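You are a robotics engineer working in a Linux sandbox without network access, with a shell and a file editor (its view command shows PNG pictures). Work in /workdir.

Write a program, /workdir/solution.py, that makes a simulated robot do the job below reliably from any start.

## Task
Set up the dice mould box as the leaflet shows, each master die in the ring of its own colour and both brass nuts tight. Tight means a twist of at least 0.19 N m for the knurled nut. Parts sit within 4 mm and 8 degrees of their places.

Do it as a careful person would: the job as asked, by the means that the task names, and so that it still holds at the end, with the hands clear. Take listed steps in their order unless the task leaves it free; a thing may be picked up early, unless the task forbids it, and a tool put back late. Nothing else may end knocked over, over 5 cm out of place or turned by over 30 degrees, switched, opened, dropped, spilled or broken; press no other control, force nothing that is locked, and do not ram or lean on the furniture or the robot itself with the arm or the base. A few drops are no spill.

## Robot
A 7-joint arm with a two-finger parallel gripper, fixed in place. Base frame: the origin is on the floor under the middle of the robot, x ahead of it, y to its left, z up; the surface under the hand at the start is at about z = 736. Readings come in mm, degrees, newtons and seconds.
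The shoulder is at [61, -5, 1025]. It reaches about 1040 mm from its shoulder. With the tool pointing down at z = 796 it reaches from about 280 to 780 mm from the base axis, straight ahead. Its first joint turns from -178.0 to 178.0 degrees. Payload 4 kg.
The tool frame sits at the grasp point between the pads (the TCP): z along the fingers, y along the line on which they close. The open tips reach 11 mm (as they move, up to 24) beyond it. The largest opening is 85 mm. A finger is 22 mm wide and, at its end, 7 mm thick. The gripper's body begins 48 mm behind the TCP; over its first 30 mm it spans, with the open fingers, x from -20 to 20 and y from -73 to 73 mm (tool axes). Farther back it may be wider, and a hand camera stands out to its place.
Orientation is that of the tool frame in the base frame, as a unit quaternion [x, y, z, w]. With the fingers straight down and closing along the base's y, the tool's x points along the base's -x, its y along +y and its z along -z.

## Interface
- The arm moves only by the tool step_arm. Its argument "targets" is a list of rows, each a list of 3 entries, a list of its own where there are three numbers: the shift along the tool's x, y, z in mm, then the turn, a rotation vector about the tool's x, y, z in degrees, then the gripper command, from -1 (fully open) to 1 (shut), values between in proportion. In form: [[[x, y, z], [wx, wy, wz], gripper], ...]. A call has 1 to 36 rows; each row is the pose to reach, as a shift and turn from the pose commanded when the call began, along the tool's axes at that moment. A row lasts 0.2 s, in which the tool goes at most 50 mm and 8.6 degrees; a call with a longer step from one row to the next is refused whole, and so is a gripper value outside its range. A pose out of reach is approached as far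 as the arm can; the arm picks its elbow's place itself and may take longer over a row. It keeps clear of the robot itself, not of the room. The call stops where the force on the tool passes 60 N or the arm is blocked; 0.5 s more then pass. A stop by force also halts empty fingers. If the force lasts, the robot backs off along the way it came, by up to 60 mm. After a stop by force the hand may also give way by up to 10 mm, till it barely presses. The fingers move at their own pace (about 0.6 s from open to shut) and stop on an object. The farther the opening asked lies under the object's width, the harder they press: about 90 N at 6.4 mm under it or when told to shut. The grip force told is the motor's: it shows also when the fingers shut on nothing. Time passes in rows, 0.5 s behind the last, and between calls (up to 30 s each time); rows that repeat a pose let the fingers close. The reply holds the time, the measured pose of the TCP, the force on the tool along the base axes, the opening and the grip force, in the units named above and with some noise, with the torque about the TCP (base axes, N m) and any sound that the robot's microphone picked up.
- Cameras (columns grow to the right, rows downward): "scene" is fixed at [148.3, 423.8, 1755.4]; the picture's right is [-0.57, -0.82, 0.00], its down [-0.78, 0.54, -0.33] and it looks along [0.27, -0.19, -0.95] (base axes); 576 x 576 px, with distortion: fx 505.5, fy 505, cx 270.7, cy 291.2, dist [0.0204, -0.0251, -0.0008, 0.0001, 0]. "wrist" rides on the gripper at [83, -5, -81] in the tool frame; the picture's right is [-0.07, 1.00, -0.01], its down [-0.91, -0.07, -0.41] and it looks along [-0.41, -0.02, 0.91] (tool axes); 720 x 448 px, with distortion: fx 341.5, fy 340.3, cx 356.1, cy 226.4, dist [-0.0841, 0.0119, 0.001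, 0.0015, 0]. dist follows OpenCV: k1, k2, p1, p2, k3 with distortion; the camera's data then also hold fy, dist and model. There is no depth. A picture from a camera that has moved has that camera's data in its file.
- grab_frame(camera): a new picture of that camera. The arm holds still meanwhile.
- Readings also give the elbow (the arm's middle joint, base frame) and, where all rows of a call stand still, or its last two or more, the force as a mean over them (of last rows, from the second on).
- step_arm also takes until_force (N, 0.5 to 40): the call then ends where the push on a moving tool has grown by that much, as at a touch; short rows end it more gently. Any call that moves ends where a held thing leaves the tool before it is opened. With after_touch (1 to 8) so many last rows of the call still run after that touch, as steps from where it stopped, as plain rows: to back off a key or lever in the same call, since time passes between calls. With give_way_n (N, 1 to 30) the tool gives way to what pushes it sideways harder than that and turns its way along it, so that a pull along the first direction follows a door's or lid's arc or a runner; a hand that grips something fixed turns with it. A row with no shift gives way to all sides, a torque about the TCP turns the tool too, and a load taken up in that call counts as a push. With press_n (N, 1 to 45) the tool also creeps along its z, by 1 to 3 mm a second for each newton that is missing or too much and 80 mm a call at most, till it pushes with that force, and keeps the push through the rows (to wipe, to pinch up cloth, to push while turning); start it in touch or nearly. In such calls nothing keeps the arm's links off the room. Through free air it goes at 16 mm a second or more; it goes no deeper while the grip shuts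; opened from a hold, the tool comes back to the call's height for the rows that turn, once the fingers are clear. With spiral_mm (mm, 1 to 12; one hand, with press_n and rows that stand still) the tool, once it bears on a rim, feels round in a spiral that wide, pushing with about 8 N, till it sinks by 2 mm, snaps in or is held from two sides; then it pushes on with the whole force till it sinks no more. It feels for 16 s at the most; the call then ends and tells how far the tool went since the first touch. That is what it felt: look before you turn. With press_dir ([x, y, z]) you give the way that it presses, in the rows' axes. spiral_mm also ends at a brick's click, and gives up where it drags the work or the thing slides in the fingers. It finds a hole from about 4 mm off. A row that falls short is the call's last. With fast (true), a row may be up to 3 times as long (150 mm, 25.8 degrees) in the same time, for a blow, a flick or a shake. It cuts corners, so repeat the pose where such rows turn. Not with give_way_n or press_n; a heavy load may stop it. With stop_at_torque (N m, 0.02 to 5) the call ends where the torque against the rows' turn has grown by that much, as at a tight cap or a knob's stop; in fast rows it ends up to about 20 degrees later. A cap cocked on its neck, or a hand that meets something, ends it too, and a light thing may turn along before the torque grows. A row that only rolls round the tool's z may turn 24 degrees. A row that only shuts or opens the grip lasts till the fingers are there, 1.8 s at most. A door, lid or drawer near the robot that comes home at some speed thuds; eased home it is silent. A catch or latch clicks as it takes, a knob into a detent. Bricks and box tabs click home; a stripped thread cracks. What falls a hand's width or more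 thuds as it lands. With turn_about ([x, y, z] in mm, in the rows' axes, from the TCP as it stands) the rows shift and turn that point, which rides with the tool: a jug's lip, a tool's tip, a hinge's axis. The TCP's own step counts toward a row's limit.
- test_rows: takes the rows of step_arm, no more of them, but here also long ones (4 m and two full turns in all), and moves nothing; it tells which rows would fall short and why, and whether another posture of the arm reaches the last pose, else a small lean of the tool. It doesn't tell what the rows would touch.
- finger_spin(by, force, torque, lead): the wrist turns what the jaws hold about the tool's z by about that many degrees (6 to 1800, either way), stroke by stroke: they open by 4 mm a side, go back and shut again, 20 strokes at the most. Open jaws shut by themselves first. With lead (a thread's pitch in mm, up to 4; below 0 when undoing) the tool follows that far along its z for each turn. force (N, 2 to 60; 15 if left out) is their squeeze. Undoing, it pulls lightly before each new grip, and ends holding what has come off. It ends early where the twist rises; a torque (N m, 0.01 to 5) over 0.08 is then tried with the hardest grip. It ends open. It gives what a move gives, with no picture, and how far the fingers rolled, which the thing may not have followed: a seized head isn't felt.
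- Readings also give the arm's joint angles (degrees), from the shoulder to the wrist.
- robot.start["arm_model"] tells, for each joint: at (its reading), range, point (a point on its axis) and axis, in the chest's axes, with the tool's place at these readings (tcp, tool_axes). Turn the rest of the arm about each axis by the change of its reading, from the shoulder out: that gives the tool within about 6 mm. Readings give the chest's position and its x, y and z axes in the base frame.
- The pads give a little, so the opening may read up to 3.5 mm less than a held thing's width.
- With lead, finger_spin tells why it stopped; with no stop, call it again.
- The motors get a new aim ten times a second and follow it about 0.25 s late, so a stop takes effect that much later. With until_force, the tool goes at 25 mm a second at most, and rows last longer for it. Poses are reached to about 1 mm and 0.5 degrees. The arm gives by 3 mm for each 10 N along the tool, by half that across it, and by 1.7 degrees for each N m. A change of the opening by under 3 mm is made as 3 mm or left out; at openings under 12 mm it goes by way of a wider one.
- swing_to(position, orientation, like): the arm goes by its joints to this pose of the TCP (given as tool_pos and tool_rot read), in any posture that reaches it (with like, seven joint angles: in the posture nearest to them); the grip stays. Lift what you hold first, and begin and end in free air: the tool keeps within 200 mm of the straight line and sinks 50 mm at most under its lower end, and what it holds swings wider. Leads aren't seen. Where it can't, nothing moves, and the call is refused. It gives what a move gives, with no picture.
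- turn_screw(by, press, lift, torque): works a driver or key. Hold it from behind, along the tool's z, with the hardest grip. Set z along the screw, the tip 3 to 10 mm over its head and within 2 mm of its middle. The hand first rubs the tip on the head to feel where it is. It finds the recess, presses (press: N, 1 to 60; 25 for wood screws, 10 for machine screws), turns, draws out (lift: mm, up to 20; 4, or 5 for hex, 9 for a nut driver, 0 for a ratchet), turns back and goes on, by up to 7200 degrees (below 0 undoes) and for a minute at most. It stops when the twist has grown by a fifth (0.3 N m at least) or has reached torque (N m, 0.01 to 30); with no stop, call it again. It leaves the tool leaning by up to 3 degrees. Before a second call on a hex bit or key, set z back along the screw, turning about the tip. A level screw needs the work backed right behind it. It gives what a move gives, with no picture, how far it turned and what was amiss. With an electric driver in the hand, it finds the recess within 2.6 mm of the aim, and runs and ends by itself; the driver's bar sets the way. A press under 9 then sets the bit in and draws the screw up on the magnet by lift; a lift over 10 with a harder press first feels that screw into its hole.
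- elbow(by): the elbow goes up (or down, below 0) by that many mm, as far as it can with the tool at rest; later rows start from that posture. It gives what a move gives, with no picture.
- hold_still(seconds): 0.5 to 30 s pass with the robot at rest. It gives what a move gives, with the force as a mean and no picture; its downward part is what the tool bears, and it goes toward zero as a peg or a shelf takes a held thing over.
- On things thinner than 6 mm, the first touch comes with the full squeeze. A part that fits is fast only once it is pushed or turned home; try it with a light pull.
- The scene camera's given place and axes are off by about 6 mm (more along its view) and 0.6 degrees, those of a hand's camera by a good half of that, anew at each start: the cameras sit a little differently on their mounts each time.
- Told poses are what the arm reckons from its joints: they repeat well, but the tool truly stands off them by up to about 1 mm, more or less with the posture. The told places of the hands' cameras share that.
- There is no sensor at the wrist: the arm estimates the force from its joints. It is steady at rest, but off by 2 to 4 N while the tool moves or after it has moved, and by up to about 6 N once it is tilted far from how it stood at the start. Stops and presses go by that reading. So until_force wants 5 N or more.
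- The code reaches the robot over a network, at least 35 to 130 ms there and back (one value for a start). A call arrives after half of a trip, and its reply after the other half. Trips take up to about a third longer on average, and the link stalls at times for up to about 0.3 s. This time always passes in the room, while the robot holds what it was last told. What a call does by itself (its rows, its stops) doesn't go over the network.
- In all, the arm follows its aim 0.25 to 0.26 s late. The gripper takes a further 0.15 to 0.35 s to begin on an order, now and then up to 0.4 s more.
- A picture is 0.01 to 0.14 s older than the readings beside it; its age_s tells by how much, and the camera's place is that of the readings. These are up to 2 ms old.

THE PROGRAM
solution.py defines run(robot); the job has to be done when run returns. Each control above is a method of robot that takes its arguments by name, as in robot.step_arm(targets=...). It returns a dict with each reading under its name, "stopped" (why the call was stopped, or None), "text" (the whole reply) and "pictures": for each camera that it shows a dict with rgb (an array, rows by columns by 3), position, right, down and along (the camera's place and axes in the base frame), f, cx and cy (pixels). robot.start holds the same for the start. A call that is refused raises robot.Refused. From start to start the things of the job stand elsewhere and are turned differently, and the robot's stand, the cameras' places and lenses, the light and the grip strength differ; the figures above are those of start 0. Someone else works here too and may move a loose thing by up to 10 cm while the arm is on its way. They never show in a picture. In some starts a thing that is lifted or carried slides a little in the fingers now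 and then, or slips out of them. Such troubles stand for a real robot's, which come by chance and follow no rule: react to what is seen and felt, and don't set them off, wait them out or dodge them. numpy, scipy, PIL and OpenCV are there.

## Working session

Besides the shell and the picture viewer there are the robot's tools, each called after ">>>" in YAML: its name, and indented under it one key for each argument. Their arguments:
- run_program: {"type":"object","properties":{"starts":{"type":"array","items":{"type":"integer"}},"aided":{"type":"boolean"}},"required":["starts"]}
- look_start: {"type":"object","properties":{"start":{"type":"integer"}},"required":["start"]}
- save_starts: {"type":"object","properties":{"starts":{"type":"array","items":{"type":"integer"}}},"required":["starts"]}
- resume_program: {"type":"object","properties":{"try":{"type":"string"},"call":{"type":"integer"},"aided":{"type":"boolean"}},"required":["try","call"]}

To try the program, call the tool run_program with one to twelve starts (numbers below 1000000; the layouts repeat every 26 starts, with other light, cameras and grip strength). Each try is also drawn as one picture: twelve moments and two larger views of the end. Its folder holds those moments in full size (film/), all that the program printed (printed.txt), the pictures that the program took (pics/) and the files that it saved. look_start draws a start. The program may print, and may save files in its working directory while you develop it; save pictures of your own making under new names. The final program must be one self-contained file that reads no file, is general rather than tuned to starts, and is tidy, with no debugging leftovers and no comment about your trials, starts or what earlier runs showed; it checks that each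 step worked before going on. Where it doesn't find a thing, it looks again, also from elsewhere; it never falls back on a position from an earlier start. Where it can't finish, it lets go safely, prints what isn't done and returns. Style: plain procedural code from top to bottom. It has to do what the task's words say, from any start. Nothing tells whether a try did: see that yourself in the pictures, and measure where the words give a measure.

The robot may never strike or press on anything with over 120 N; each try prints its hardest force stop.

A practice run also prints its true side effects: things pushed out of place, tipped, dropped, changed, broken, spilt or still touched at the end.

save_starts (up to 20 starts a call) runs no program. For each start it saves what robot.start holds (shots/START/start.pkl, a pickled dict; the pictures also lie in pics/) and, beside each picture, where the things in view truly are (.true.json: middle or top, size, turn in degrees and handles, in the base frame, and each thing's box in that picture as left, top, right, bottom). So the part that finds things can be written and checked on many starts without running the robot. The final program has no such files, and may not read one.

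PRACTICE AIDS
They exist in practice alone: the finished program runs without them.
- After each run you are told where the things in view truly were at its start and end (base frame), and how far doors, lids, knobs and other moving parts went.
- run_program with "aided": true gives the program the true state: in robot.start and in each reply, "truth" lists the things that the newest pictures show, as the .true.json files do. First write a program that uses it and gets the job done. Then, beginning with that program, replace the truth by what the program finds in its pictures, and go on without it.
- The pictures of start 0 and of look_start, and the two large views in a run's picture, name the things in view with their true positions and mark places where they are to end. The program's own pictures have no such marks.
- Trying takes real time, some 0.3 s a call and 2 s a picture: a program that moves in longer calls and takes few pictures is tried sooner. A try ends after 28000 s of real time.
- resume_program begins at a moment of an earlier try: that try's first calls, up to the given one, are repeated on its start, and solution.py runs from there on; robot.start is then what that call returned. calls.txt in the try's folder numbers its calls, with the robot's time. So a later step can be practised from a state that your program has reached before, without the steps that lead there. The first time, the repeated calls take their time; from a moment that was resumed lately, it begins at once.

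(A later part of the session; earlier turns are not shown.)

```bash
cd /workdir && cat src/c_camera.py
```

```text
# ---------------------------------------------------------------- the hand camera

def snapshot(robot):
    picture = robot.grab_frame(camera="wrist")["pictures"]["wrist"]
    view = dict(picture, rgb=(picture["rgb"] * arm["balance"]).astype(np.float32),
                open=np.ones(picture["rgb"].shape[:2], np.float32))
    position, axes = tool_pose()
    return masked(view, [box_corners(low - arm["mount_doubt"], high + arm["mount_doubt"]) @ axes.T + position
                         for low, high in hand_boxes(arm["reading"]["gripper_width"])[:6]])


def masked(view, clouds):
    """The view without what these convex bodies hide."""
    hidden = np.zeros(view["open"].shape, np.uint8)
    for cloud in clouds:
        cv2.fillConvexPoly(hidden, cv2.convexHull(project(view, cloud).round().astype(np.int32)), 1)
    return dict(view, open=view["open"] * (1 - hidden))


def camera_pose(view):
    axes = np.array([view["right"], view["down"], view["along"]]).T
    return view["position"] + axes @ arm["mount_error"][:3], axes @ turn(arm["mount_error"][3:])


def project(view, points):
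    origin, axes = camera_pose(view)
    local = (points - origin) @ axes
    x, y = (np.clip(local[..., i] / np.maximum(local[..., 2], 1), -2, 2) for i in (0, 1))
    k1, k2, p1, p2, k3 = view["dist"]
    r2 = np.minimum(x * x + y * y, 2.5)
    gain = 1 + r2 * (k1 + r2 * (k2 + r2 * k3))
    return np.stack([view["f"] * (x * gain + 2 * p1 * x * y + p2 * (r2 + 2 * x * x)) + view["cx"],
                     view["fy"] * (y * gain + p1 * (r2 + 2 * y * y) + 2 * p2 * x * y) + view["cy"]], -1)


def unproject(view, pixels, height):
    """The points at this height that the pixels show."""
    lens = np.array([[view["f"], 0, view["cx"]], [0, view["fy"], view["cy"]], [0, 0, 1]])
    flat = cv2.undistortPoints(np.array(pixels, float).reshape(-1, 1, 2), lens, np.array(view["dist"], float))[:, 0]
    origin, axes = camera_pose(view)
    rays = np.c_[flat, np.ones(len(flat))] @ axes.T
    return origin + rays * (height - origin[2]) / np.minimum(rays[:, 2:], -0.05)


def sample(image, pixels):
    pixels = pixels.astype(np.float32)
    return cv2.remap(image, pixels[..., 0], pixels[..., 1], cv2.INTER_LINEAR)


def viewpoint(target, distance, heading, pitch):
    """The tool pose from which the camera looks at target, pitch degrees off the vertical."""
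    sight = arm["camera_axes"][:, 2]
    axes = hand(heading, pitch + np.degrees(np.arctan2(-sight[0], sight[2])))
    return target - axes @ (arm["camera"] + sight * distance), axes


# ---------------------------------------------------------------- colours

def ramp(value, low, high):
    return np.clip((value - low) / (high - low), 0, 1).astype(np.float32)


def hsv(view):
    if "hsv" not in view:
        view["hsv"] = cv2.split(cv2.cvtColor(cv2.GaussianBlur(view["rgb"], (0, 0), 0.8), cv2.COLOR_RGB2HSV))
    return view["hsv"]


def hue_within(view, low, high, blur=3):
    return ramp(-abs(wrap(hsv(view)[0] - (low + high) / 2)), (low - high) / 2 - blur, (low - high) / 2 + blur)


def greyness(view):
    return view["rgb"].min(axis=2)


def warmth(view):
    return view["rgb"][..., 0] - view["rgb"][..., 1:].mean(axis=2)


def coolness(view):
    return -warmth(view)


def plate_colour(view):
    _, saturation, value = hsv(view)
    return ramp(-saturation, -0.16, -0.08) * ramp(value / kit["mat_value"], 0.8, 1.1)


def mat_colour(view):
    _, saturation, value = hsv(view)
    return hue_within(view, kit["mat_hue"] - 40, kit["mat_hue"] + 30) * ramp(saturation, 0.04, 0.08) * \
        ramp(value / kit["mat_value"], 0.15, 0.25)


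def part_colour(view, kind):
    _, saturation, value = hsv(view)
    if kind == "cone":
        around = cv2.medianBlur(np.clip(value, 0, 255).astype(np.uint8), 61) + 1.0
        return ramp(-value / around, -0.7, -0.5) * ramp(-saturation * value / around, -0.17, -0.1)
    if kind == "green":
        _, green, blue = cv2.split(cv2.GaussianBlur(view["rgb"], (0, 0), 0.8))
        return hue_within(view, 72, 150) * ramp((green - blue) / (green + 5) - kit["mat_tint"], 0.12, 0.26)
    low, high, pale = HUES[kind]
    return hue_within(view, low, high) * ramp(saturation, pale - 0.08, pale + 0.08)


def ring_colour(view):
    return ramp(hsv(view)[1], 0.12, 0.4)


def frame_colour(view):
    return hue_within(view, 8, 40) * ramp(hsv(view)[1], 0.55, 0.68)


def wall_colour(view):
    return ramp(coolness(view), 0, 20)


def rack_colour(view):
    _, saturation, value = hsv(view)
    return hue_within(view, 5, 65) * ramp(saturation, 0.1, 0.18) * ramp(-saturation, -0.68, -0.58) * \
        ramp(value / kit["mat_value"], 0.9, 1.2)


# ---------------------------------------------------------------- fitting shapes to pictures

def top_view(views, colour, centre, half, cell):
    """How much of a colour lies round centre, seen from above: 1 for all, -1 for none, 0 where unseen."""
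    steps = np.arange(-half, half + cell / 2, cell)
    grid = np.stack([*np.meshgrid(steps, steps), np.zeros((len(steps), len(steps)))], -1) + centre
    total, seen = 0, 0
    for view in views:
        pixels = project(view, grid)
        total = total + sample((2 * colour(view) - 1) * view["open"], pixels)
        seen = seen + sample(view["open"], pixels)
    return grid, total / np.maximum(seen, 1)


def search(views, colour, pattern, size, centre, radius, cell, yaws, scales):
    """The pose within radius of centre at which a flat pattern agrees best, and that agreement."""
    rim = int(size / cell)
    grid, picture = top_view(views, colour, centre, radius + rim * cell, cell)
    x, y = np.meshgrid(np.arange(-rim, rim + 1) * cell, np.arange(-rim, rim + 1) * cell)
    best = (None, -1.0)
    for yaw in yaws:
        cos, sin, _ = along(yaw)
        for scale in scales:
            template = pattern((x * cos + y * sin) / scale, (y * cos - x * sin) / scale).astype(np.float32)
            _, score, _, (column, row) = cv2.minMaxLoc(cv2.matchTemplate(picture, template / abs(template).sum(), cv2.TM_CCORR))
            if score > best[1]:
                best = np.r_[grid[row + rim, column + rim], 0, 0, yaw, scale], score
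    return best


def within(x, y, half):
    return 1.0 * ((abs(x) < half[0]) & (abs(y) < half[1]))


def plate_pattern(x, y):
    groove = within(x, y, GROOVE + 3) - within(x, y, GROOVE - 3)
    return 2 * within(x, y, PLATE) - within(x, y, PLATE + 14) - 2 * groove - within(x, y, (70, 35))


def ring_pattern(x, y):
    off = abs(np.min([np.hypot(x - a, y - b) for a, b in SOCKETS], axis=0) - 13.4)
    return 1.0 * (off < 1.6) - 1.0 * ((off > 2.2) & (off < 3.8))


def frame_pattern(x, y):
    return 2 * (within(x, y, FRAME) - within(x, y, WINDOW)) - within(x, y, FRAME + 12) + within(x, y, WINDOW - 12)


def rack_pattern(x, y):
    return 2 * within(x, y, RACK) - within(x, y, RACK + 16) - 0.7 * within(x, y, RACK - 16)


def wall_top_pattern(x, y):
    return (abs(x) < 70) * sum(3 * within(x, y - slot, WALLS[kind]) - within(x, y - slot, WALLS[kind] + [9, 5]) for kind, slot in SLOTS)


def hollow(edges):
    return edges * [1, 1, 1, -1, -1, -1]


def slab_outline(view, pose, edges, thickness):
    """A slab's outline runs along its underside wherever the camera sees its side."""
    eye = (camera_pose(view)[0] - pose[:3]) @ axes_of(pose) / pose[6]
    facing = ((eye - edges[:, :3]) * edges[:, 3:]).sum(axis=1) > 0
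    return edges - np.outer(facing, [0, 0, thickness, 0, 0, 0])


def plate_edges(view, pose):
    return np.vstack([rectangle_edges(PLATE), hollow(rectangle_edges(GROOVE + 2.75)), rectangle_edges(GROOVE - 2.75)] +
                     [hollow(circle_edges(socket, 14.9)) for socket in SOCKETS])


def frame_edges(view, pose):
    edges = np.vstack([rectangle_edges(FRAME, 3), hollow(rectangle_edges(WINDOW, 3))] +
                      [hollow(circle_edges(stud, 3.6, count=12)) for stud in STUDS])
    return slab_outline(view, pose, edges[abs(edges[:, 0]) > 38], FRAME_THICKNESS)


def wall_edges(kind):
    return rectangle_edges(WALLS[kind]) + [0, 0, WALL_HEIGHT, 0, 0, 0]


def wall_top_edges(view, pose):
    return np.vstack([rectangle_edges(WALLS[kind]) + [0, slot, 0, 0, 0, 0] for kind, slot in SLOTS])


def pad_edges():
    """The outline of the wide open pads in tool axes, as rows of point, normal and tangent."""
    return np.array([[-11, y, z, -1, 0, 0, 0, 0, 1] for y in (-42.9, 42.9) for z in np.linspace(-17, 7, 20)] +
                    [[x, y, 10.7, 0, 0, 1, 1, 0, 0] for y in (-42.9, 42.9) for x in np.linspace(-7, 7, 20)])


def hull_edges(view, pose, cloud, count=60):
    """The outline of a convex body, as rows of point, normal and tangent."""
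    pixels = project(view, placed(pose, cloud)).astype(np.float32)
    ring = cv2.convexHull(pixels, returnPoints=False)[:, 0]
    ring = np.r_[ring, ring[0]]
    way = np.r_[0, np.cumsum(np.linalg.norm(np.diff(pixels[ring], axis=0), axis=1) + 1e-6)]
    stops = np.interp((np.arange(count) + 0.5) / count * way[-1], way, np.arange(len(ring)))
    sides = np.diff(cloud[ring], axis=0)[stops.astype(int)]
    points = cloud[ring][stops.astype(int)] + sides * (stops % 1)[:, None]
    return np.c_[points, points - cloud.mean(axis=0), sides]


def round_edges(view, pose, kind):
    """The outline of a cone, a nut's head or top face, or what a die leaves in view of its foot."""
    if kind == "nut" and upright(pose):
        radius, height = PROFILES["nut"][0][1]
        return np.vstack([circle_edges((0, 0), radius, height, 48), hollow(circle_edges((0, 0), 3.1, height))])
    edges = hull_edges(view, pose, pieces(kind)[0])
    if kind not in DICE:
        return edges
    sights = edges[:, :3] - (camera_pose(view)[0] - pose[:3]) @ axes_of(pose) / pose[6]
    off_head = np.linalg.norm(np.cross(sights, edges[:, :3] - [0, 0, 30]), axis=1) / np.linalg.norm(sights, axis=1)
    return edges[off_head >= min(12.5, np.quantile(off_head, 0.7))]


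def find_edges(view, image, pose, edges, reach):
    """Where the image falls most steeply within reach pixels of each edge point."""
    pose = view.get("anchor", pose)
    tangents = np.cross(edges[:, 3:], UP) if edges.shape[1] == 6 else edges[:, 6:]
    pixels = project(view, placed(pose, edges[:, :3]))
    normals = (project(view, placed(pose, edges[:, :3] + 0.1 * tangents)) - pixels)[:, ::-1] * [1, -1]
    outward = project(view, placed(pose, edges[:, :3] + 0.1 * edges[:, 3:6])) - pixels
    normals *= (np.sign((normals * outward).sum(axis=1)) / (np.linalg.norm(normals, axis=1) + 1e-9))[:, None]
    steps = np.arange(-reach - 2, reach + 2.01, 0.25)
    probes = pixels[:, None] + normals[:, None] * steps[:, None]
    aside = normals[:, None, ::-1] * [1, -1]
    profile = sum(sample(image, probes + aside * shift) for shift in (-1, 0, 1)) / 3
    fall = -4 * gaussian_filter1d(profile, 3, axis=1, order=1)
    index = np.arange(len(edges))
    peak = 8 + fall[:, 8:-8].argmax(axis=1)
    before, top, after = (fall[index, peak + shift] for shift in (-1, 0, 1))
    good = (top > before) & (top >= after) & (top > 2.0) & (sample(view["open"], probes)[index, peak] > 0.99)
    good &= ((probes[:, [0, -1]] > 1) & (probes[:, [0, -1]] < np.array(image.shape[::-1]) - 2)).all(axis=(1, 2))
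    offset = steps[peak] + 0.125 * (after - before) / np.maximum(2 * top - before - after, 1e-6)
    visible = sample(view["open"], pixels[None])[0] > 0.99
    return edges[good, :6], (pixels + normals * offset[:, None])[good], normals[good], edges[visible, :6]


def fit(views, shade, edges_of, guess, spread, reaches=(5, 3, 2), calibrate=False):
    """Refine a pose (and, to calibrate, the camera's mount) on the edges of shade(view).

    spread tells how far each value of the guess may be off; 0 fixes it.
    Returns the pose and the share of the visible outline that was found, lengthwise and crosswise.
    """
    images = [shade(view) for view in views]
    start = np.r_[guess, arm["mount_error"]]
    spread = np.r_[spread, np.array([5, 5, 5, 0.6, 0.6, 0.6]) * calibrate]
    free = np.eye(len(start))[spread > 0] * spread
    change = np.zeros(len(free))
    for reach in reaches:
        pose = (start + change @ free)[:7]
        found = [find_edges(view, image, pose, edges_of(view, pose), reach) for view, image in zip(views, images)]

        def misses(trial):
            values = start + trial @ free
            arm["mount_error"] = values[7:]
            return np.concatenate([((project(view, placed(view.get("anchor", values), edges[:, :3])) - pixels) * normals).sum(axis=1)
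                                   for view, (edges, pixels, normals, _) in zip(views, found)])

        for _ in range(6):
            miss = misses(change)
            slopes = np.array([misses(change + 0.01 * step) - miss for step in np.eye(len(free))]) / 0.01
            weighted = slopes / (1 + (miss / (0.25 * reach)) ** 2)
            change = change - np.linalg.solve(weighted @ slopes.T + np.eye(len(free)), weighted @ miss + change)
        fitting = abs(misses(change)) < 1
    hits, visible = (np.bincount(abs(edges[:, 3]) > abs(edges[:, 4]), minlength=2) for edges in
                     (np.vstack([item[0] for item in found])[fitting], np.vstack([item[3] for item in found])))
    return (start + change @ free)[:7], min(hits.sum() / max(visible.sum(), 10), *((hits + 4) / (visible + 4)))
```

```bash
cd /workdir && cat src/d_find.py
```

```text
# ---------------------------------------------------------------- finding things

def look_round(robot, shift):
    """Pictures of the whole work area, along a near and a far arc."""
    views = []
    for side, reach, pitch in ((-36, 440, -8), (0, 440, -8), (36, 440, -8), (42, 720, 14), (14, 720, 14), (-14, 720, 14), (-42, 720, 14)):
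        heading = bearing(kit["middle"]) + side + shift
        target = np.r_[(arm["shoulder"] + along(heading) * (reach + shift))[:2], kit["table"]]
        travel(robot, *viewpoint(target, 1.25 * arm["focal"], heading, pitch))
        views.append(snapshot(robot))
    return views


def look_at(robot, point, distance, side=0):
    """A picture of this point from as straight above as the arm allows."""
    for pitch in (0, 10, -10, 20, -20, 30, -30, 40):
        tool = viewpoint(point, distance * arm["focal"] / 350, bearing(point) + side, pitch)
        if posture(*tool) is not None:
            travel(robot, *tool)
            return snapshot(robot)
    raise Setback("it is out of the camera's reach")


def learn_light(views):
    """Balance the colours on the whitest things in view and note the mat's colour."""
    colours = np.concatenate([view["rgb"][::3, ::3].reshape(-1, 3) for view in views])
    white = np.median(colours[colours.min(axis=1) >= np.quantile(colours.min(axis=1), 0.98)], axis=0)
    for values in [arm["balance"], colours] + [view["rgb"] for view in views]:
        values *= white.mean() / white
    hue, saturation, value = cv2.cvtColor(colours[None], cv2.COLOR_RGB2HSV)[0].T
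    mat = (hue > 95) & (hue < 205) & (saturation > 0.12)
    kit.update(mat_hue=np.median(hue[mat]), mat_value=np.median(value[mat]), mat_rgb=np.median(colours[mat], axis=0),
               mat_tint=max(np.median(1 - colours[mat, 2] / colours[mat, 1]), 0.1))


def spot_parts(view, colours, ground, grain):
    """The round parts of these colours that stand out from the ground in a picture; lines under grain pixels are ignored."""
    eye, scale = camera_pose(view)[0], kit["scale"]
    clear = cv2.erode(view["open"], np.ones((5, 5), np.uint8), borderValue=0)
    parts = []
    for colour in colours:
        mask = (part_colour(view, colour) * view["open"] > 0.5).astype(np.uint8)
        mask = cv2.morphologyEx(mask, cv2.MORPH_OPEN, np.ones((grain, grain), np.uint8))
        mask = cv2.morphologyEx(mask, cv2.MORPH_CLOSE, np.ones((2 * grain - 1, 2 * grain - 1), np.uint8))
        for contour in cv2.findContours(mask, cv2.RETR_EXTERNAL, cv2.CHAIN_APPROX_NONE)[0]:
            if len(contour) < 10 or not clear[contour[:, 0, 1], contour[:, 0, 0]].all():
                continue
            blob = cv2.fillConvexPoly(np.zeros_like(mask), cv2.convexHull(contour), 1)
            points = unproject(view, np.argwhere(blob)[:, ::-1], kit["table"] + HEIGHTS[colour] * scale * 0.45)
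            middle = points.mean(axis=0)
            sight = (middle - eye) / np.linalg.norm(middle - eye)
            _, width, length = 4 * np.sqrt(abs(np.linalg.eigvalsh(np.cov(np.cross(points, sight).T)))) / scale
            kind = LOOKALIKES[int(width > 24.5)] if colour in LOOKALIKES else colour
            usual = WIDTHS[shape_of(kind)]
            border = cv2.dilate(blob, np.ones((13, 13), np.uint8)) > cv2.dilate(blob, np.ones((5, 5), np.uint8))
            apart = ground[border].mean()
            if 0.65 * usual < width < 1.35 * usual and length < usual + HEIGHTS[kind] and apart > 0.55 and \
                    200 < np.linalg.norm((middle - arm["shoulder"])[:2]) < 1000:
                parts.append(dict(kind=kind, pose=pose_from(np.r_[middle[:2], kit["table"]], np.eye(3)), examined=False,
                                  fitness=apart - abs(width / usual - 1) - sight[2]))
    return parts


def middle_of(part):
    points = body(part["kind"], part["pose"])
    return (points.min(axis=0) + points.max(axis=0)) / 2


def distinct(parts, known):
    """The best sightings among these parts that are apart from each other and from the known ones."""
    kept = []
    for part in sorted(parts, key=lambda part: -part["fitness"]):
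        if all(np.linalg.norm((part["pose"][:3] - middle_of(other))[:2]) > 18 for other in known + kept if other["kind"] != "frame"):
            kept.append(part)
    return kept


def note_parts(views):
    """Add the round parts that these pictures show on the mat and that are not known yet."""
    kit["loose"] += distinct([part for view in views for part in spot_parts(view, DICE + ("cone",), mat_colour(view), 3)], kit["loose"])


def strays(views, kind):
    """If a round part is missing, the things that look like it on or beside the plate, the rack, the frame or other parts."""
    loose, fitted = ([part for part in kit[state] if part["kind"] in lookalikes(kind)] for state in ("loose", "fitted"))
    if shape_of(kind) not in PROFILES or len(loose + fitted) >= sum(COUNTS[shape_of(other)] for other in lookalikes(kind)):
        return []
    things = [placed(pose, box_corners((*-half, (kit["table"] - pose[2]) / pose[6]), (*half, 0))) for pose, half, _ in slabs()]
    things += [body(part["kind"], part["pose"]) for part in kit["loose"]]
    return distinct([part for view in views for part in spot_parts(
        without_parts(view, fitted), [kind], np.maximum(mat_colour(view), 1 - 0.7 * masked(view, things)["open"]), 6)], loose)[:4]


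def note_mat(views):
    """Note the places well inside the mat and within easy reach."""
    grid, mat = top_view(views, mat_colour, np.r_[kit["middle"][:2], kit["table"]], 600, 10)
    mat = cv2.morphologyEx((mat > 0).astype(np.uint8), cv2.MORPH_CLOSE, np.ones((7, 7), np.uint8))
    reach = np.linalg.norm((grid - arm["shoulder"])[..., :2], axis=2)
    kit["mat"] = grid[(cv2.erode(mat, np.ones((13, 13), np.uint8)) > 0) & (reach > 400) & (reach < 670)]


def calibrate(views, rough):
    """Fit the plate and the camera's mount to pictures from several sides; None if they disagree."""
    marks = np.c_[SOCKETS, np.zeros(len(SOCKETS))]
    seen = [project(view, placed(search([view], ring_colour, ring_pattern, 85, rough[:3], 20, 1, rough[5] + np.arange(-2, 3),
                                        rough[6] + np.arange(-0.06, 0.07, 0.015))[0], marks)) for view in views]

    def misses(values):
        arm["mount_error"] = np.r_[values[5:], 0, 0, 0]
        points = placed(np.r_[values[:3], 0, 0, values[3:5]], marks)
        return np.concatenate([(project(view, points) - pixels).ravel() for view, pixels in zip(views, seen)] + [values[5:] / 3])

    values = least_squares(misses, np.r_[rough[[0, 1, 2, 5, 6]], 0, 0, 0], loss="soft_l1").x
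    right, down, sight = arm["camera_axes"].T
    pads = [dict(view, position=arm["camera"], right=right, down=down, along=sight, open=np.ones_like(view["open"]),
                 anchor=np.r_[np.zeros(6), 1]) for view in views]
    pose, share = fit(views + pads, lambda view: -view["rgb"][..., 1] if "anchor" in view else greyness(view),
                      lambda view, pose: pad_edges() if "anchor" in view else plate_edges(view, pose),
                      np.r_[values[:3], 0, 0, values[3:5]], [5, 5, 5, 0.1, 0.1, 2, 0.03], (6, 4, 2.5, 2), True)
    return pose if share > 0.7 else None


def find_plate(robot, views):
    """Locate the plate, and on it the camera's mount, the kit's scale and the table's height."""
    rough, _ = search(views, plate_colour, plate_pattern, 170, kit["middle"] + UP * PLATE_THICKNESS, 550, 3,
                      range(0, 180, 4), (0.94, 1.0))
    close = [look_at(robot, rough[:3], 290)]
    scales = np.arange(0.85, 1.12, 0.025)
    rough, _ = search(close, plate_colour, plate_pattern, 170, rough[:3], 120, 2.5, rough[5] + np.arange(-30, 31, 2), scales)
    rough, _ = search(close, ring_colour, ring_pattern, 85, rough[:3], 7, 1, rough[5] + np.r_[-3:4, 177:184], scales)
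    for side, pitch, distance in ((-140, -10, 190), (-80, -4, 210), (-30, -28, 200), (60, 6, 230), (130, -24, 210)):
        tool = viewpoint(rough[:3], distance * arm["focal"] / 330, bearing(rough) + side, pitch)
        if posture(*tool) is not None:
            travel(robot, raised(*tool, kit["table"] + CLEAR_HEIGHT - 20), tool[1])
            close.append(snapshot(robot))
    pose = calibrate(close, rough) if len(close) > 2 else None
    if pose is None:
        arm["mount_error"] = np.zeros(6)
        raise Setback("the plate was not found")
    kit.update(plate=pose, scale=pose[6], table=pose[2] - PLATE_THICKNESS * pose[6], rings=ring_colours(close, pose))
    kit["middle"][2] = kit["table"]
    arm["mount_doubt"] = 1.0


def ring_colours(views, pose):
    """The colour of the ring round each socket."""
    rings = np.array([placed(pose, circle_edges(socket, 13.4)[:, :3]) for socket in SOCKETS])
    colours = np.median(np.hstack([sample(view["rgb"], project(view, rings)) for view in views]), axis=1)
    hues = cv2.cvtColor(colours[None], cv2.COLOR_RGB2HSV)[0, :, :1]
    _, order = linear_sum_assignment(wrap(hues - [np.mean(HUES[colour][:2]) for colour in DICE]) ** 2)
    return [DICE[index] for index in order]


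def find_walls(robot, views):
    """Locate the rack by the tops of the walls in its slots."""
    scale = kit["scale"]
    rough, _ = search(views, rack_colour, rack_pattern, 170, kit["middle"] + UP * RACK_THICKNESS * scale, 550, 3, range(0, 180, 4), [scale])
    view = look_at(robot, rough[:3], 330)
    tops, _ = search([view], wall_colour, wall_top_pattern, 130, placed(rough, UP * (WALL_HEIGHT - SLOT_DEPTH)), 50, 1.5,
                     rough[5] + np.add.outer(range(0, 360, 90), np.arange(-9, 10, 1.5)).ravel(), [scale])
    tops, share = fit([view], coolness, wall_top_edges, tops, [3, 3, 0.3, 0, 0, 2, 0], (7, 4, 2))
    say('# rack', tops, share)
    if share > 0.5:
        kit["rack"] = np.r_[placed(tops, UP * (SLOT_DEPTH - WALL_HEIGHT)), tops[3:]]
        kit["loose"] += [dict(kind=kind, pose=np.r_[placed(tops, [0, slot, -WALL_HEIGHT]), tops[3:]], fitness=1, examined=True)
                         for kind, slot in SLOTS]


def find_frame(robot, views):
    scale = kit["scale"]
    pose, _ = search(views, frame_colour, frame_pattern, 170, kit["middle"] + UP * FRAME_THICKNESS * scale, 550, 3, range(0, 180, 4), [scale])
    view = look_at(robot, pose[:3], 330)
    pose, _ = search([view], frame_colour, frame_pattern, 160, pose[:3], 130, 3, range(0, 180, 3), [scale])
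    pose, _ = search([view], frame_colour, frame_pattern, 160, pose[:3], 8, 1, pose[5] + np.arange(-3, 4), [scale])
    pose, share = fit([view], warmth, frame_edges, pose, [3, 3, 0.3, 0, 0, 2, 0], (6, 3, 2))
    say('# frame', pose, share)
    if share > 0.5:
        kit["loose"].append(dict(kind="frame", pose=pose, fitness=1, examined=True))


def survey(robot):
    """Look over the whole table, from another side each time, for whatever is not known yet; returns the pictures."""
    views = look_round(robot, (0, 13, -13, 26, -26)[kit["surveys"] % 5])
    kit["surveys"] += 1
    if "plate" not in kit:
        learn_light(views)
        find_plate(robot, views)
        note_mat(views)
        note_parts(views)
        for part in kit["loose"]:
            part["examined"] = part["kind"] not in LOOKALIKES
    else:
        note_parts(views)
    if "rack" not in kit:
        find_walls(robot, views)
    if all(part["kind"] != "frame" for part in kit["loose"] + kit["fitted"]):
        find_frame(robot, views)
    return views


def without_parts(view, parts):
    """The view without these fitted parts and what the hand holds."""
    things = [(part["kind"], on_plate(part["place"])) for part in parts]
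    things += [(arm["held"]["part"]["kind"], held_pose())] if arm["held"] else []
    return masked(view, [placed(pose, piece) for kind, pose in things for piece in pieces(kind)])


def track_plate(view, guess):
    """Correct the plate's pose by a picture; False if it is not about where it was expected."""
    pose, share = fit([without_parts(view, kit["fitted"])], greyness, plate_edges, guess, [3, 3, 0.3, 0, 0, 1, 0], (7, 4, 2))
    say('# plate', (pose - guess)[[0, 1, 2, 5]], round(share, 2))
    if share > 0.5:
        kit["plate"][[0, 1, 5]] = pose[[0, 1, 5]]
    return share > 0.5


def find_plate_again(robot):
    """Find the plate after it has been moved, by the frame if that covers it."""
    covered = any(part["kind"] == "frame" for part in kit["fitted"])
    colour, pattern, height = (frame_colour, frame_pattern, FRAME_HEIGHT) if covered else (plate_colour, plate_pattern, 0)
    pose = on_plate([0, 0, height, 0])
    for side in (0, 60, -60):
        view = look_at(robot, pose[:3], 400, side)
        views = [without_parts(view, [])]
        pose, _ = search(views, colour, pattern, 160, pose[:3], 140, 2.5, kit["plate"][5] + np.arange(-60, 61, 3), [kit["scale"]])
        pose, _ = search(views, colour, pattern, 160, pose[:3], 8, 1, pose[5] + np.arange(-3, 4), [kit["scale"]])
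        if track_plate(view, np.r_[pose[:2], kit["plate"][2:5], pose[5:]]):
            return
    raise Setback("the plate was not found again")


def slabs():
    """The flat things on the table, as the pose of the top face, its half sizes and those of its window."""
    found = [(kit["plate"], PLATE, (0, 0))] + ([(kit["rack"], RACK, (0, 0))] if "rack" in kit else [])
    found += [(part["pose"], FRAME, WINDOW) for part in kit["loose"] if part["kind"] == "frame"]
    return found + [(on_plate(part["place"]), FRAME, WINDOW) for part in kit["fitted"] if part["kind"] == "frame"]


def floor_at(point):
    """The height of the flat surface under a point."""
    heights = [kit["table"]]
    for pose, outer, inner in slabs():
        x, y, _ = (point[:3] - pose[:3]) @ axes_of(pose) / pose[6]
        heights += [pose[2]] if within(x, y, outer) > within(x, y, inner) else []
    return max(heights)


def match_silhouette(views, kind, poses, radius):
    """Of these poses, each slid by up to radius, the one whose silhouette agrees best, and that agreement."""
    cell, rim = 0.7, 70
    centre = body(kind, poses[0]).mean(axis=0)
    plans = [top_view([view], lambda view: part_colour(view, kind), centre, (int(radius / cell) + rim) * cell, cell) for view in views]
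    best = (None, -1.0)
    for pose in poses:
        scores = 0
        for view, (grid, picture) in zip(views, plans):
            eye = camera_pose(view)[0]
            inside = np.zeros((2 * rim + 1, 2 * rim + 1), np.float32)
            for piece, weight in zip(pieces(kind), (1.0, 0.4)):
                rays = placed(pose, piece) - eye
                shadow = eye + rays * (centre[2] - eye[2]) / rays[:, 2:] - centre
                cv2.fillConvexPoly(inside, cv2.convexHull((shadow[:, :2] / cell + rim).round().astype(np.int32)), weight)
            template = np.where(inside > 0, inside, -cv2.dilate(inside, np.ones((11, 11), np.uint8)))
            scores = scores + cv2.matchTemplate(picture, template / abs(template).sum() / len(views), cv2.TM_CCORR)
        _, score, _, (column, row) = cv2.minMaxLoc(scores)
        if score > best[1]:
            best = np.r_[pose[:3] + grid[row + rim, column + rim] - centre, pose[3:]], score
    return best


def contrast(view, kind, pose, backdrop):
    """A picture in which this part is light and the backdrop dark, whether they are lit or shaded."""
    if kind == "cone":
        return -view["rgb"][..., 1]
    tints = (view["rgb"] + 3) / (view["rgb"] + 3).sum(axis=2, keepdims=True)
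    inner = placed(pose, pieces(kind)[0] * [0.6, 0.6, 1])
    weights = np.median(sample(tints, project(view, inner)[None])[0], axis=0) - backdrop / backdrop.sum()
    return tints @ (100 * weights / (weights @ weights + 1e-4)).astype(np.float32)


def locate(views, kind, guess, radius):
    """The exact pose of a round part that lies within radius of a guess; None if it does not."""
    rough, agreement = match_silhouette(views, kind, [guess], radius)
    backdrop = kit["mat_rgb"] if floor_at(rough) == kit["table"] else np.ones(3)
    leeway = 8 if abs(axes_of(rough)[2, 2]) < 0.95 else 0
    pose, share = fit(views, lambda view: contrast(view, kind, rough, backdrop),
                      lambda view, pose: round_edges(view, pose, kind), rough, [2, 2, 0.3 + leeway / 8, 0, leeway, leeway, 0], (6, 3, 2))
    say('# locate', kind, pose[:6], 'moved', (pose - guess)[:2], 'fit', (pose - rough)[:2], 'agree %.2f share %.2f' % (agreement, share))
    return pose if agreement > (0.35 if share > 0.5 else 0.55) else None


def resting_poses(kind, middle):
    """The poses in which a round part may have come to rest about this point."""
    floors = {floor_at(middle + offset) for offset in block((-20, -20, 0), (20, 20, 0), (10, 10, 1))}
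    pitches = [0, 58, 90, 180] if kind == "nut" else [0, 90]
    if floors != {kit["table"]}:
        pitches += [30, 70, 110, 135, 160]
    if kit["plate"][2] in floors:
        floors.add(kit["plate"][2] - SEAT_DEPTHS["die"] * kit["scale"])
    poses = []
    for pitch in pitches:
        for yaw in range(0, 360, 15) if pitch % 180 else [0]:
            attitude = [0, pitch, yaw, kit["scale"]]
            points = body(kind, np.r_[0, 0, 0, attitude])
            low, high = points.min(axis=0), points.max(axis=0)
            poses += [np.r_[(middle - (low + high) / 2)[:2], floor - low[2], attitude] for floor in floors]
    return poses


def forget(part):
    kit["loose"] = [other for other in kit["loose"] if other is not part]


def examine(robot, part):
    """Find out from several sides what a round part is and how it stands or lies; forget it if it is not there."""
    forget(part)
    kinds, middle = lookalikes(part["kind"]), middle_of(part)
    views = []
    for side, pitch in ((-50, 25), (50, 25), (0, 0), (-25, 35), (25, 35), (0, 15), (0, -25), (-110, 20), (110, 20), (70, 0)):
        position, axes = viewpoint(middle, 260, bearing(middle) + side, pitch)
        position = raised(position, axes, kit["table"] + CLEAR_HEIGHT - 10)
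        if len(views) < 3 and posture(position, axes) is not None:
            travel(robot, position, axes)
            views.append(without_parts(snapshot(robot), [other for other in kit["fitted"] if other["kind"] in kinds]))
    if views:
        matches = {kind: match_silhouette(views, kind, resting_poses(kind, middle), 22) for kind in kinds}
        say('# examine', {kind: round(match[1], 2) for kind, match in matches.items()})
        kind = max(kinds, key=lambda kind: matches[kind][1])
        pose = locate(views, kind, matches[kind][0], 2)
        if pose is not None:
            part.update(kind=kind, pose=pose, examined=True)
            kit["loose"].append(part)
```

```bash
cd /workdir && cat src/e_plan.py src/f_handle.py
```

```text
# ---------------------------------------------------------------- choosing a grip

def obstacles(but=None):
    """Points on everything that stands on the table, but one part."""
    clouds = [placed(kit["plate"], block((*-PLATE, 0), (*PLATE, 0)))]
    clouds += [placed(kit["plate"], block((x - 2.5, -2.5, 0), (x + 2.5, 2.5, STUD_HEIGHT), (5, 5, 5))) for x, _ in STUDS]
    clouds += [placed(kit["rack"], block((*-RACK, 0), (*RACK, 0)))] if "rack" in kit else []
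    clouds += [body(part["kind"], part["pose"]) for part in kit["loose"] if part is not but]
    clouds += [body(part["kind"], on_plate(part["place"])) for part in kit["fitted"]]
    return np.vstack(clouds)


def awkwardness(position, axes, opening, points):
    """How near the open hand comes to the table or these points, and how far its wrist is turned; infinite if it won't do."""
    if posture(position, axes) is None:
        return np.inf
    boxes = hand_boxes(opening)
    middles, halves = boxes.mean(axis=1), (boxes[:, 1] - boxes[:, 0]) / 2
    bottoms = position[2] + middles @ axes[2] - halves @ abs(axes[2])
    near = points[(points[:, 2] > bottoms.min() - 0.5) & (np.linalg.norm(points - position, axis=1) < 220)]
    local = (near - position) @ axes
    gap = np.linalg.norm(np.maximum(abs(local[:, None] - middles) - halves, 0), axis=2).min(initial=bottoms[4:].min() - kit["table"])
    return np.inf if gap < 1 else max(8 - gap, 0) ** 2 / 2 + abs(wrap(heading_of(axes) - bearing(position))) / 60


def pad_place(line, axes, limits):
    """The place of the finger tips at which the pads cover most of a line, and that cover (0 to 1).

    Each limit is a direction and the least height along it that the pads have to keep.
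    """
    offsets = block((-12, 0, -12), (12, 0, 12), (1, 1, 0.5))
    tips = line.mean(axis=0) + offsets @ axes.T
    local = (np.linspace(*line, 15) - tips[:, None]) @ axes
    cover = np.clip(np.minimum(11 - abs(local[..., 0]), -local[..., 2]), 0, 3).mean(axis=1) / 3 - 0.003 * abs(offsets[:, 0])
    for normal, least in limits:
        cover[tips @ normal - 11 * abs(axes[:, 0] @ normal) < least] = 0
    return tips[cover.argmax()], cover.max()


def crosswise(part, righting=1.0):
    """The ways to take a part by its sides, as heading, the angle by which it is righted then, handle and width."""
    shape, pose = shape_of(part["kind"]), part["pose"]
    axis = axes_of(pose)[:, 2]
    if shape not in PROFILES:
        sides = [(pose[5] + side, 0) for side in (0, 180)]
    elif abs(axis[2]) > 0.95:
        sides = [(bearing(pose) + side, 0 if axis[2] > 0 else 90) for side in range(-150, 151, 15)]
    else:
        lean = np.degrees(np.arccos(axis[2]))
        sides = [(azimuth(axis) + 180, lean), (azimuth(axis), -lean)]
    return [(heading, lean * righting, handle, WIDTHS[shape]) for heading, lean in sides for handle in HANDLES[shape]]


def lengthwise(part):
    """The ways to take a round part that lies on its side by its two ends."""
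    axis, height = axes_of(part["pose"])[:, 2], HEIGHTS[part["kind"]]
    return [(azimuth(axis) + side, 0, ((0, 0, 0), (0, 0, height)), height) for side in (90, -90) if abs(axis[2]) < 0.4]


def grips(part, ways, tilts, pad_height, points):
    """The grips on a part that keep the hand clear of these points, best first."""
    pose, shape, cloud = part["pose"], shape_of(part["kind"]), body(part["kind"], part["pose"])
    floor = max(cloud[:, 2].min(), floor_at(middle_of(part)))
    shifts = SHIFTS[shape] if upright(pose) else (0, -3, 3, -6, 6)
    found = []
    for (heading, lean, handle, width), tilt, shift in product(ways, tilts, shifts):
        if -40 < tilt - lean < 72:
            axes, width = hand(heading, tilt), width * kit["scale"]
            upward = axes @ hand(0, tilt - lean)[2]
            underside = (cloud @ upward).min()
            tips, cover = pad_place(placed(pose, handle) + shift * along(heading), axes, [(UP, floor + 1.6), (upward, underside + pad_height)])
            position = tips - tip_reach(width) * axes[:, 2]
            cost = abs(tilt) / 8 + shifts.index(shift) + 1 / max(cover, 1e-3)
            extra, opening = min((max(awkwardness(position - back * axes[:, 2], axes, width + slack, points) for back in (0, 50)) + penalty,
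                                  width + slack) for slack, penalty in ((11, 0), (6, 12)))
            if cost + extra < 60:
                found.append(dict(cost=cost + extra, position=position, axes=axes, width=width, opening=opening,
                                  last_tilt=tilt - lean, rise=pose[:3] @ upward - underside))
    return sorted(found, key=lambda grip: grip["cost"])


def plan(part, ways, tilts, pad_height, goals):
    """The best way to take a part and to bring it to one of the goals; None if there is none.

    A goal is the point that the part is to rest on and the heading of the hand there.
    """
    points = obstacles(part)
    best = dict(cost=np.inf)
    for grip in grips(part, ways, tilts, pad_height, points)[:24]:
        origin = (part["pose"][:3] - grip["position"]) @ grip["axes"]
        for point, heading in goals if grip["cost"] + 2 < best["cost"] else []:
            axes = hand(heading, grip["last_tilt"])
            cost = grip["cost"] + awkwardness(point + UP * grip["rise"] - axes @ origin, axes, grip["width"] + 7, points)
            if cost < best["cost"] - 0.01:
                best = dict(grip, cost=cost, point=point, heading=heading)
    say('# plan', part["kind"], *[np.round(v, 1) for k, v in best.items() if k in ('cost', 'opening', 'last_tilt', 'point', 'heading')], ht(best['axes']) if 'axes' in best else '')
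    return best if "point" in best else None


def free_spots(part):
    """Clear patches of the mat near a part."""
    room = cKDTree(obstacles(part)[:, :2]).query(kit["mat"][:, :2])[0]
    merit = np.minimum(room, 80) - 0.08 * np.linalg.norm(kit["mat"] - part["pose"][:3], axis=1)
    spots = []
    for _ in range(4):
        spots.append(kit["mat"][merit.argmax()])
        merit[np.linalg.norm(kit["mat"] - spots[-1], axis=1) < 70] = -np.inf
    return spots


def plan_rearranging(part):
    """How to stand a part up within easy reach, or else to lay it across the arm so that this can be done next."""
    spots, any_side = free_spots(part), (0, -30, 30, -60, 60, -100, 100, -150, 150)
    choices = [(0, crosswise(part), any_side)]
    if not upright(part["pose"]):
        choices += [(6, crosswise(part, 0.88), any_side), (14, crosswise(part, 0), (-90, 90)), (20, lengthwise(part), (0,))]
    best, least = None, np.inf
    for penalty, ways, sides in choices:
        goals = [(spot, bearing(spot) + side) for spot in spots for side in sides]
        grip = penalty + 3 < least and plan(part, ways, range(-35, 71, 5), 2.0, goals)
        if grip and grip["cost"] + penalty < least:
            best, least = grip, grip["cost"] + penalty
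    if not best:
        raise Setback("there is no room for the fingers")
    return best


# ---------------------------------------------------------------- taking and fitting parts

def pick_out(robot, kind, views):
    """A loose part of this kind whose pose is known, or None."""
    known = sorted((part for part in kit["loose"] if part["kind"] in lookalikes(kind)), key=lambda part: (part["kind"] != kind, -part["fitness"]))
    for part in strays(views, kind) + known:
        if not part["examined"]:
            examine(robot, part)
        if part["examined"] and part["kind"] == kind:
            return part
    return None


def choose(robot, kind):
    """Find a loose part of this kind, looking first where something went amiss and then over the whole table."""
    views = []
    while kit["doubtful"]:
        views.append(look_at(robot, np.r_[kit["doubtful"].pop()[:2], kit["table"]], 380))
    note_parts(views)
    part = pick_out(robot, kind, views) or pick_out(robot, kind, survey(robot))
    if not part:
        raise Setback("it was not found")
    return part


def pose_seen(view, part):
    """The pose of a part by the last picture before it is taken; None if it has gone."""
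    kind, guess = part["kind"], part["pose"]
    if kind in WALLS:
        pose, share = fit([view], coolness, lambda view, pose: wall_edges(kind), guess, [1, 1, 0, 0, 0, 0.5, 0])
        say('# wall', pose - guess, share)
        return pose if share > 0.5 else guess
    if kind == "frame":
        pose, share = fit([view], warmth, frame_edges, guess, [3, 3, 0.3, 0, 0, 2, 0], (7, 4, 2))
        say('# frame', pose - guess, share)
        return pose if share > 0.6 else None
    return locate([view], kind, guess, 18)


def take(robot, part, grip):
    """Look at the part from close by, grip it and lift it."""
    position, axes = grip["position"], grip["axes"]
    set_jaws(robot, grip["opening"])
    travel(robot, position - 50 * axes[:, 2], axes)
    pose = pose_seen(snapshot(robot), part)
    if pose is None:
        forget(part)
        kit["doubtful"].append(part["pose"][:3])
        raise Setback("it is not where it was seen")
    swivel = turn([0, 0, pose[5] - part["pose"][5]])
    position, axes = pose[:3] + swivel @ (position - part["pose"][:3]), swivel @ axes
    position[2], part["pose"] = grip["position"][2], pose
    if np.linalg.norm(position - grip["position"]) > 3 and awkwardness(position, axes, grip["opening"], obstacles(part)) > grip["cost"] + 10:
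        raise Setback("it has to be taken from another side")
    glide(robot, position - 36 * axes[:, 2], axes)
    glide(robot, position, pace=5, until_force=9)
    if np.linalg.norm(arm["aim"][0] - position) < 2:
        width = set_jaws(robot, grip["width"] - 6)
        if -3 < width - grip["width"] < (3 if upright(pose) else 8) and arm["reading"]["grip_force"] > 15:
            reached, reached_axes = tool_pose()
            origin = (pose[:3] - reached) @ reached_axes
            origin[1] = (pose[:3] - position) @ axes[:, 1]
            arm["held"] = dict(part=part, width=width, home=axes, axes=axes.T @ axes_of(pose), origin=origin)
    if arm["held"] or part["kind"] not in WALLS:
        forget(part)
    if not arm["held"]:
        kit["doubtful"].append(pose[:3])
        raise Setback("the fingers did not get hold of it")
    lift(robot, 20, pace=7)


def tool_for(point, heading, grip):
    """The tool pose that brings the held part to rest on a point."""
    axes = hand(heading, grip["last_tilt"])
    if shape_of(arm["held"]["part"]["kind"]) not in PROFILES:
        facing = 0 if arm["held"]["axes"][0, 0] > 0 else 180
        axes = turn([0, 0, heading + facing]) @ arm["held"]["axes"].T
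    return point + UP * grip["rise"] - axes @ arm["held"]["origin"], axes


def release(robot):
    """Open the fingers and draw them away."""
    width, arm["held"] = arm["held"]["width"], None
    set_jaws(robot, width + 7)
    lift(robot, 55)


def set_down(robot, position, axes):
    """Lower the held part till it rests, at about this tool pose, and leave it there."""
    travel(robot, position + UP * 20, axes)
    lower(robot, position[2] - 3, force=5, pace=2)
    part, pose = arm["held"]["part"], held_pose()
    release(robot)
    if upright(pose):
        pose[3:5] = 0
    pose[2] += (part["pose"][2] if part["kind"] in WALLS else kit["table"]) - body(part["kind"], pose)[:, 2].min()
    kit["loose"].append(dict(part, pose=pose, fitness=9, examined=shape_of(part["kind"]) not in PROFILES))


def rearrange(robot, part):
    grip = plan_rearranging(part)
    take(robot, part, grip)
    set_down(robot, *tool_for(grip["point"], grip["heading"], grip))


def check_hold(view):
    """See how the frame hangs in the fingers; a die, which the jaws centre, shows how far the camera sits to the side."""
    kind, guess = arm["held"]["part"]["kind"], held_pose()
    position, axes = tool_pose()
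    if kind == "frame":
        pose, share = fit([view], warmth, frame_edges, guess, [3, 3, 4, 3, 4, 1, 0], (16, 12, 8, 5, 3, 2))
        say('# hold', pose - guess, share)
        if share < 0.5:
            raise Setback("it has slid in the fingers")
        arm["held"].update(origin=(pose[:3] - position) @ axes, axes=axes.T @ axes_of(pose))
    elif kind in DICE:
        pose, share = fit([view], lambda view: contrast(view, kind, guess, np.ones(3)),
                          lambda view, pose: round_edges(view, pose, kind), guess, [3, 3, 0, 0, 0, 0, 0], (8, 4, 2))
        aside = (pose - guess)[:3] @ axes[:, 1]
        say('# hold', (pose - guess)[:3] @ axes, round(share, 2))
        if share > 0.7 and abs(aside) < 2:
            arm["mount_error"][0] -= aside / (1.2 + len(kit["fitted"]))


def lead_in(robot, home, depth, entry):
    """Lower the held part toward the tool position at which it is home, till it is in its seat by more than entry.

    Where it meets the rim, it is lifted and tried a little to the side, along a widening spiral.
    """
    rim, deepest, best, index = home[2] + depth, np.inf, 0, 0
    for trial in range(1, 40):
        height = lower(robot, rim + 3, force=7, pace=4)
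        if height < rim + 5:
            height = lower(robot, home[2] - 4, force=7, pace=1.2)
        say('# short', round(height - home[2], 1), trial, (tool_pose()[0] - home) @ tool_pose()[1])
        if height < rim - entry:
            return
        rim = max(rim, height) if height < home[2] + depth + 8 else rim
        deepest, best = (height, index) if height < deepest or index == best else (deepest, best)
        index = best if deepest < rim - entry else trial
        lift(robot, max(rim - height, 0) + 4, pace=4)
        glide(robot, np.r_[home[:2], arm["aim"][0][2]] + 0.5 * np.sqrt(index) * along(137.5 * index))
    raise Setback("it did not go into its seat")


def in_place(robot, view, part):
    """Whether a fitted round part stands in its place, by this picture or by one more; if not, it counts as lost."""
    pose = on_plate(part["place"])
    say('# stands %.2f' % match_silhouette([view], part["kind"], [pose], 3)[1])
    if match_silhouette([view], part["kind"], [pose], 3)[1] > 0.35 or \
            match_silhouette([look_at(robot, pose[:3], 260, 50)], part["kind"], [pose], 3)[1] > 0.35:
        return True
    kit["fitted"] = [other for other in kit["fitted"] if other is not part]
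    kit["doubtful"].append(pose[:3])
    return False


def press_wall(robot, kind, place):
    """Press a wall home with the shut finger tips and check by touch how high it stands."""
    pose = on_plate(place)
    top = placed(pose, UP * WALL_HEIGHT) + UP * tip_reach(0)
    set_jaws(robot, 0)
    glide(robot, top + UP * 30, hand(heading_of(arm["aim"][1])))
    lower(robot, top[2] + 9, force=7, pace=5)
    proud = lower(robot, top[2] - 8, force=12, pace=1.5) - top[2]
    say('# NOTE proud', round(proud, 1))
    lift(robot, 40)
    if proud > 2:
        kit["loose"].append(dict(kind=kind, pose=np.r_[pose[:3] + UP * proud, pose[3:]], fitness=9, examined=True))
    if not -3 < proud <= 2:
        raise Setback("it does not stand in its groove")


def line_up(robot, seat, side, grip, hover):
    """Bring the held part above its seat and aim it by a picture; returns the tool position at which it is home."""
    for _ in range(3):
        home, axes = tool_for(on_plate(seat)[:3], kit["plate"][5] + side, grip)
        travel(robot, home + UP * 85, axes)
        lower(robot, home[2] + hover, force=9, pace=5)
        view = snapshot(robot)
        check_hold(view)
        if track_plate(view, kit["plate"]):
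            home, axes = tool_for(on_plate(seat)[:3], kit["plate"][5] + side, grip)
            glide(robot, np.r_[home[:2], arm["aim"][0][2]], axes)
            return home
        find_plate_again(robot)
    raise Setback("the plate could not be made out")


def is_fitted(place):
    return any(part["place"] == place for part in kit["fitted"])


def fit_part(robot, kind, place):
    """One attempt to bring a part of this kind to its place, [x, y, z, yaw]; False if it was only made ready for that."""
    if is_fitted(place):
        return True
    part, shape, scale = choose(robot, kind), shape_of(kind), kit["scale"]
    seat = np.add(place, [0, 0, np.vstack(pieces(kind))[:, 2].min(), 0])
    sides, tilts = (range(0, 360, 15), [0]) if shape in PROFILES else ((0, 180), range(0, 46, 5))
    if kind == "nut":
        sides = azimuth(place) + np.array([0, -45, 45])
    goals = [(on_plate(seat)[:3] + UP * SHORTFALL, on_plate(seat)[5] + side) for side in sides]
    grip = upright(part["pose"]) and plan(part, crosswise(part), tilts, PAD_HEIGHTS[shape] * scale, goals)
    if not grip and shape not in PROFILES:
        raise Setback("it is out of reach")
    if not grip:
        rearrange(robot, part)
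        return False
    take(robot, part, grip)
    depth = SEAT_DEPTHS[shape] * scale
    home = line_up(robot, seat, grip["heading"] - kit["plate"][5], grip, 16 + (WALL_HEIGHT * scale if kind == "short wall" else depth))
    lead_in(robot, home, depth, 3.0 if kind in WALLS else depth - SHORTFALL * scale)
    release(robot)
    if kind in WALLS:
        press_wall(robot, kind, place)
    kit["fitted"].append(dict(kind=kind, place=place))
    view = snapshot(robot)
    track_plate(view, kit["plate"])
    if shape in PROFILES and not in_place(robot, view, kit["fitted"][-1]):
        raise Setback("it does not stand in its place")
    return True


def review(robot):
    """Look whether all dice and cones still stand in their places."""
    view = look_at(robot, kit["plate"][:3], 260)
    if not track_plate(view, kit["plate"]):
        find_plate_again(robot)
    for part in kit["fitted"]:
        in_place(robot, view, part)


def let_go(robot):
    """Free the hand after a setback: a held part is put down in a safe place."""
    if not arm["held"]:
        set_jaws(robot, max(arm["opening"], arm["reading"]["gripper_width"] + 4))
    lift(robot, 20, pace=7)
    if arm["held"]:
        part = arm["held"]["part"]
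        point, axes = part["pose"][:3], arm["held"]["home"]
        if shape_of(part["kind"]) in PROFILES:
            point = free_spots(part)[0] + UP * (held_pose()[2] - body(part["kind"], held_pose())[:, 2].min())
            axes = turn([0, 0, bearing(point) - heading_of(arm["aim"][1])]) @ arm["aim"][1]
        set_down(robot, point - axes @ arm["held"]["origin"], axes)


def persist(robot, name, action, *arguments):
    """Repeat an action till it tells of success, freeing the hand after each setback; False if it never does."""
    for _ in range(14):
        try:
            if arm["held"]:
                let_go(robot)
            if action(robot, *arguments) is not False:
                return True
        except (Setback, robot.Refused) as setback:
            print(f"{name}: {setback}")
            say('# SETBACK', name, setback)
            with suppress(Setback, robot.Refused):
                let_go(robot)
    return False
```

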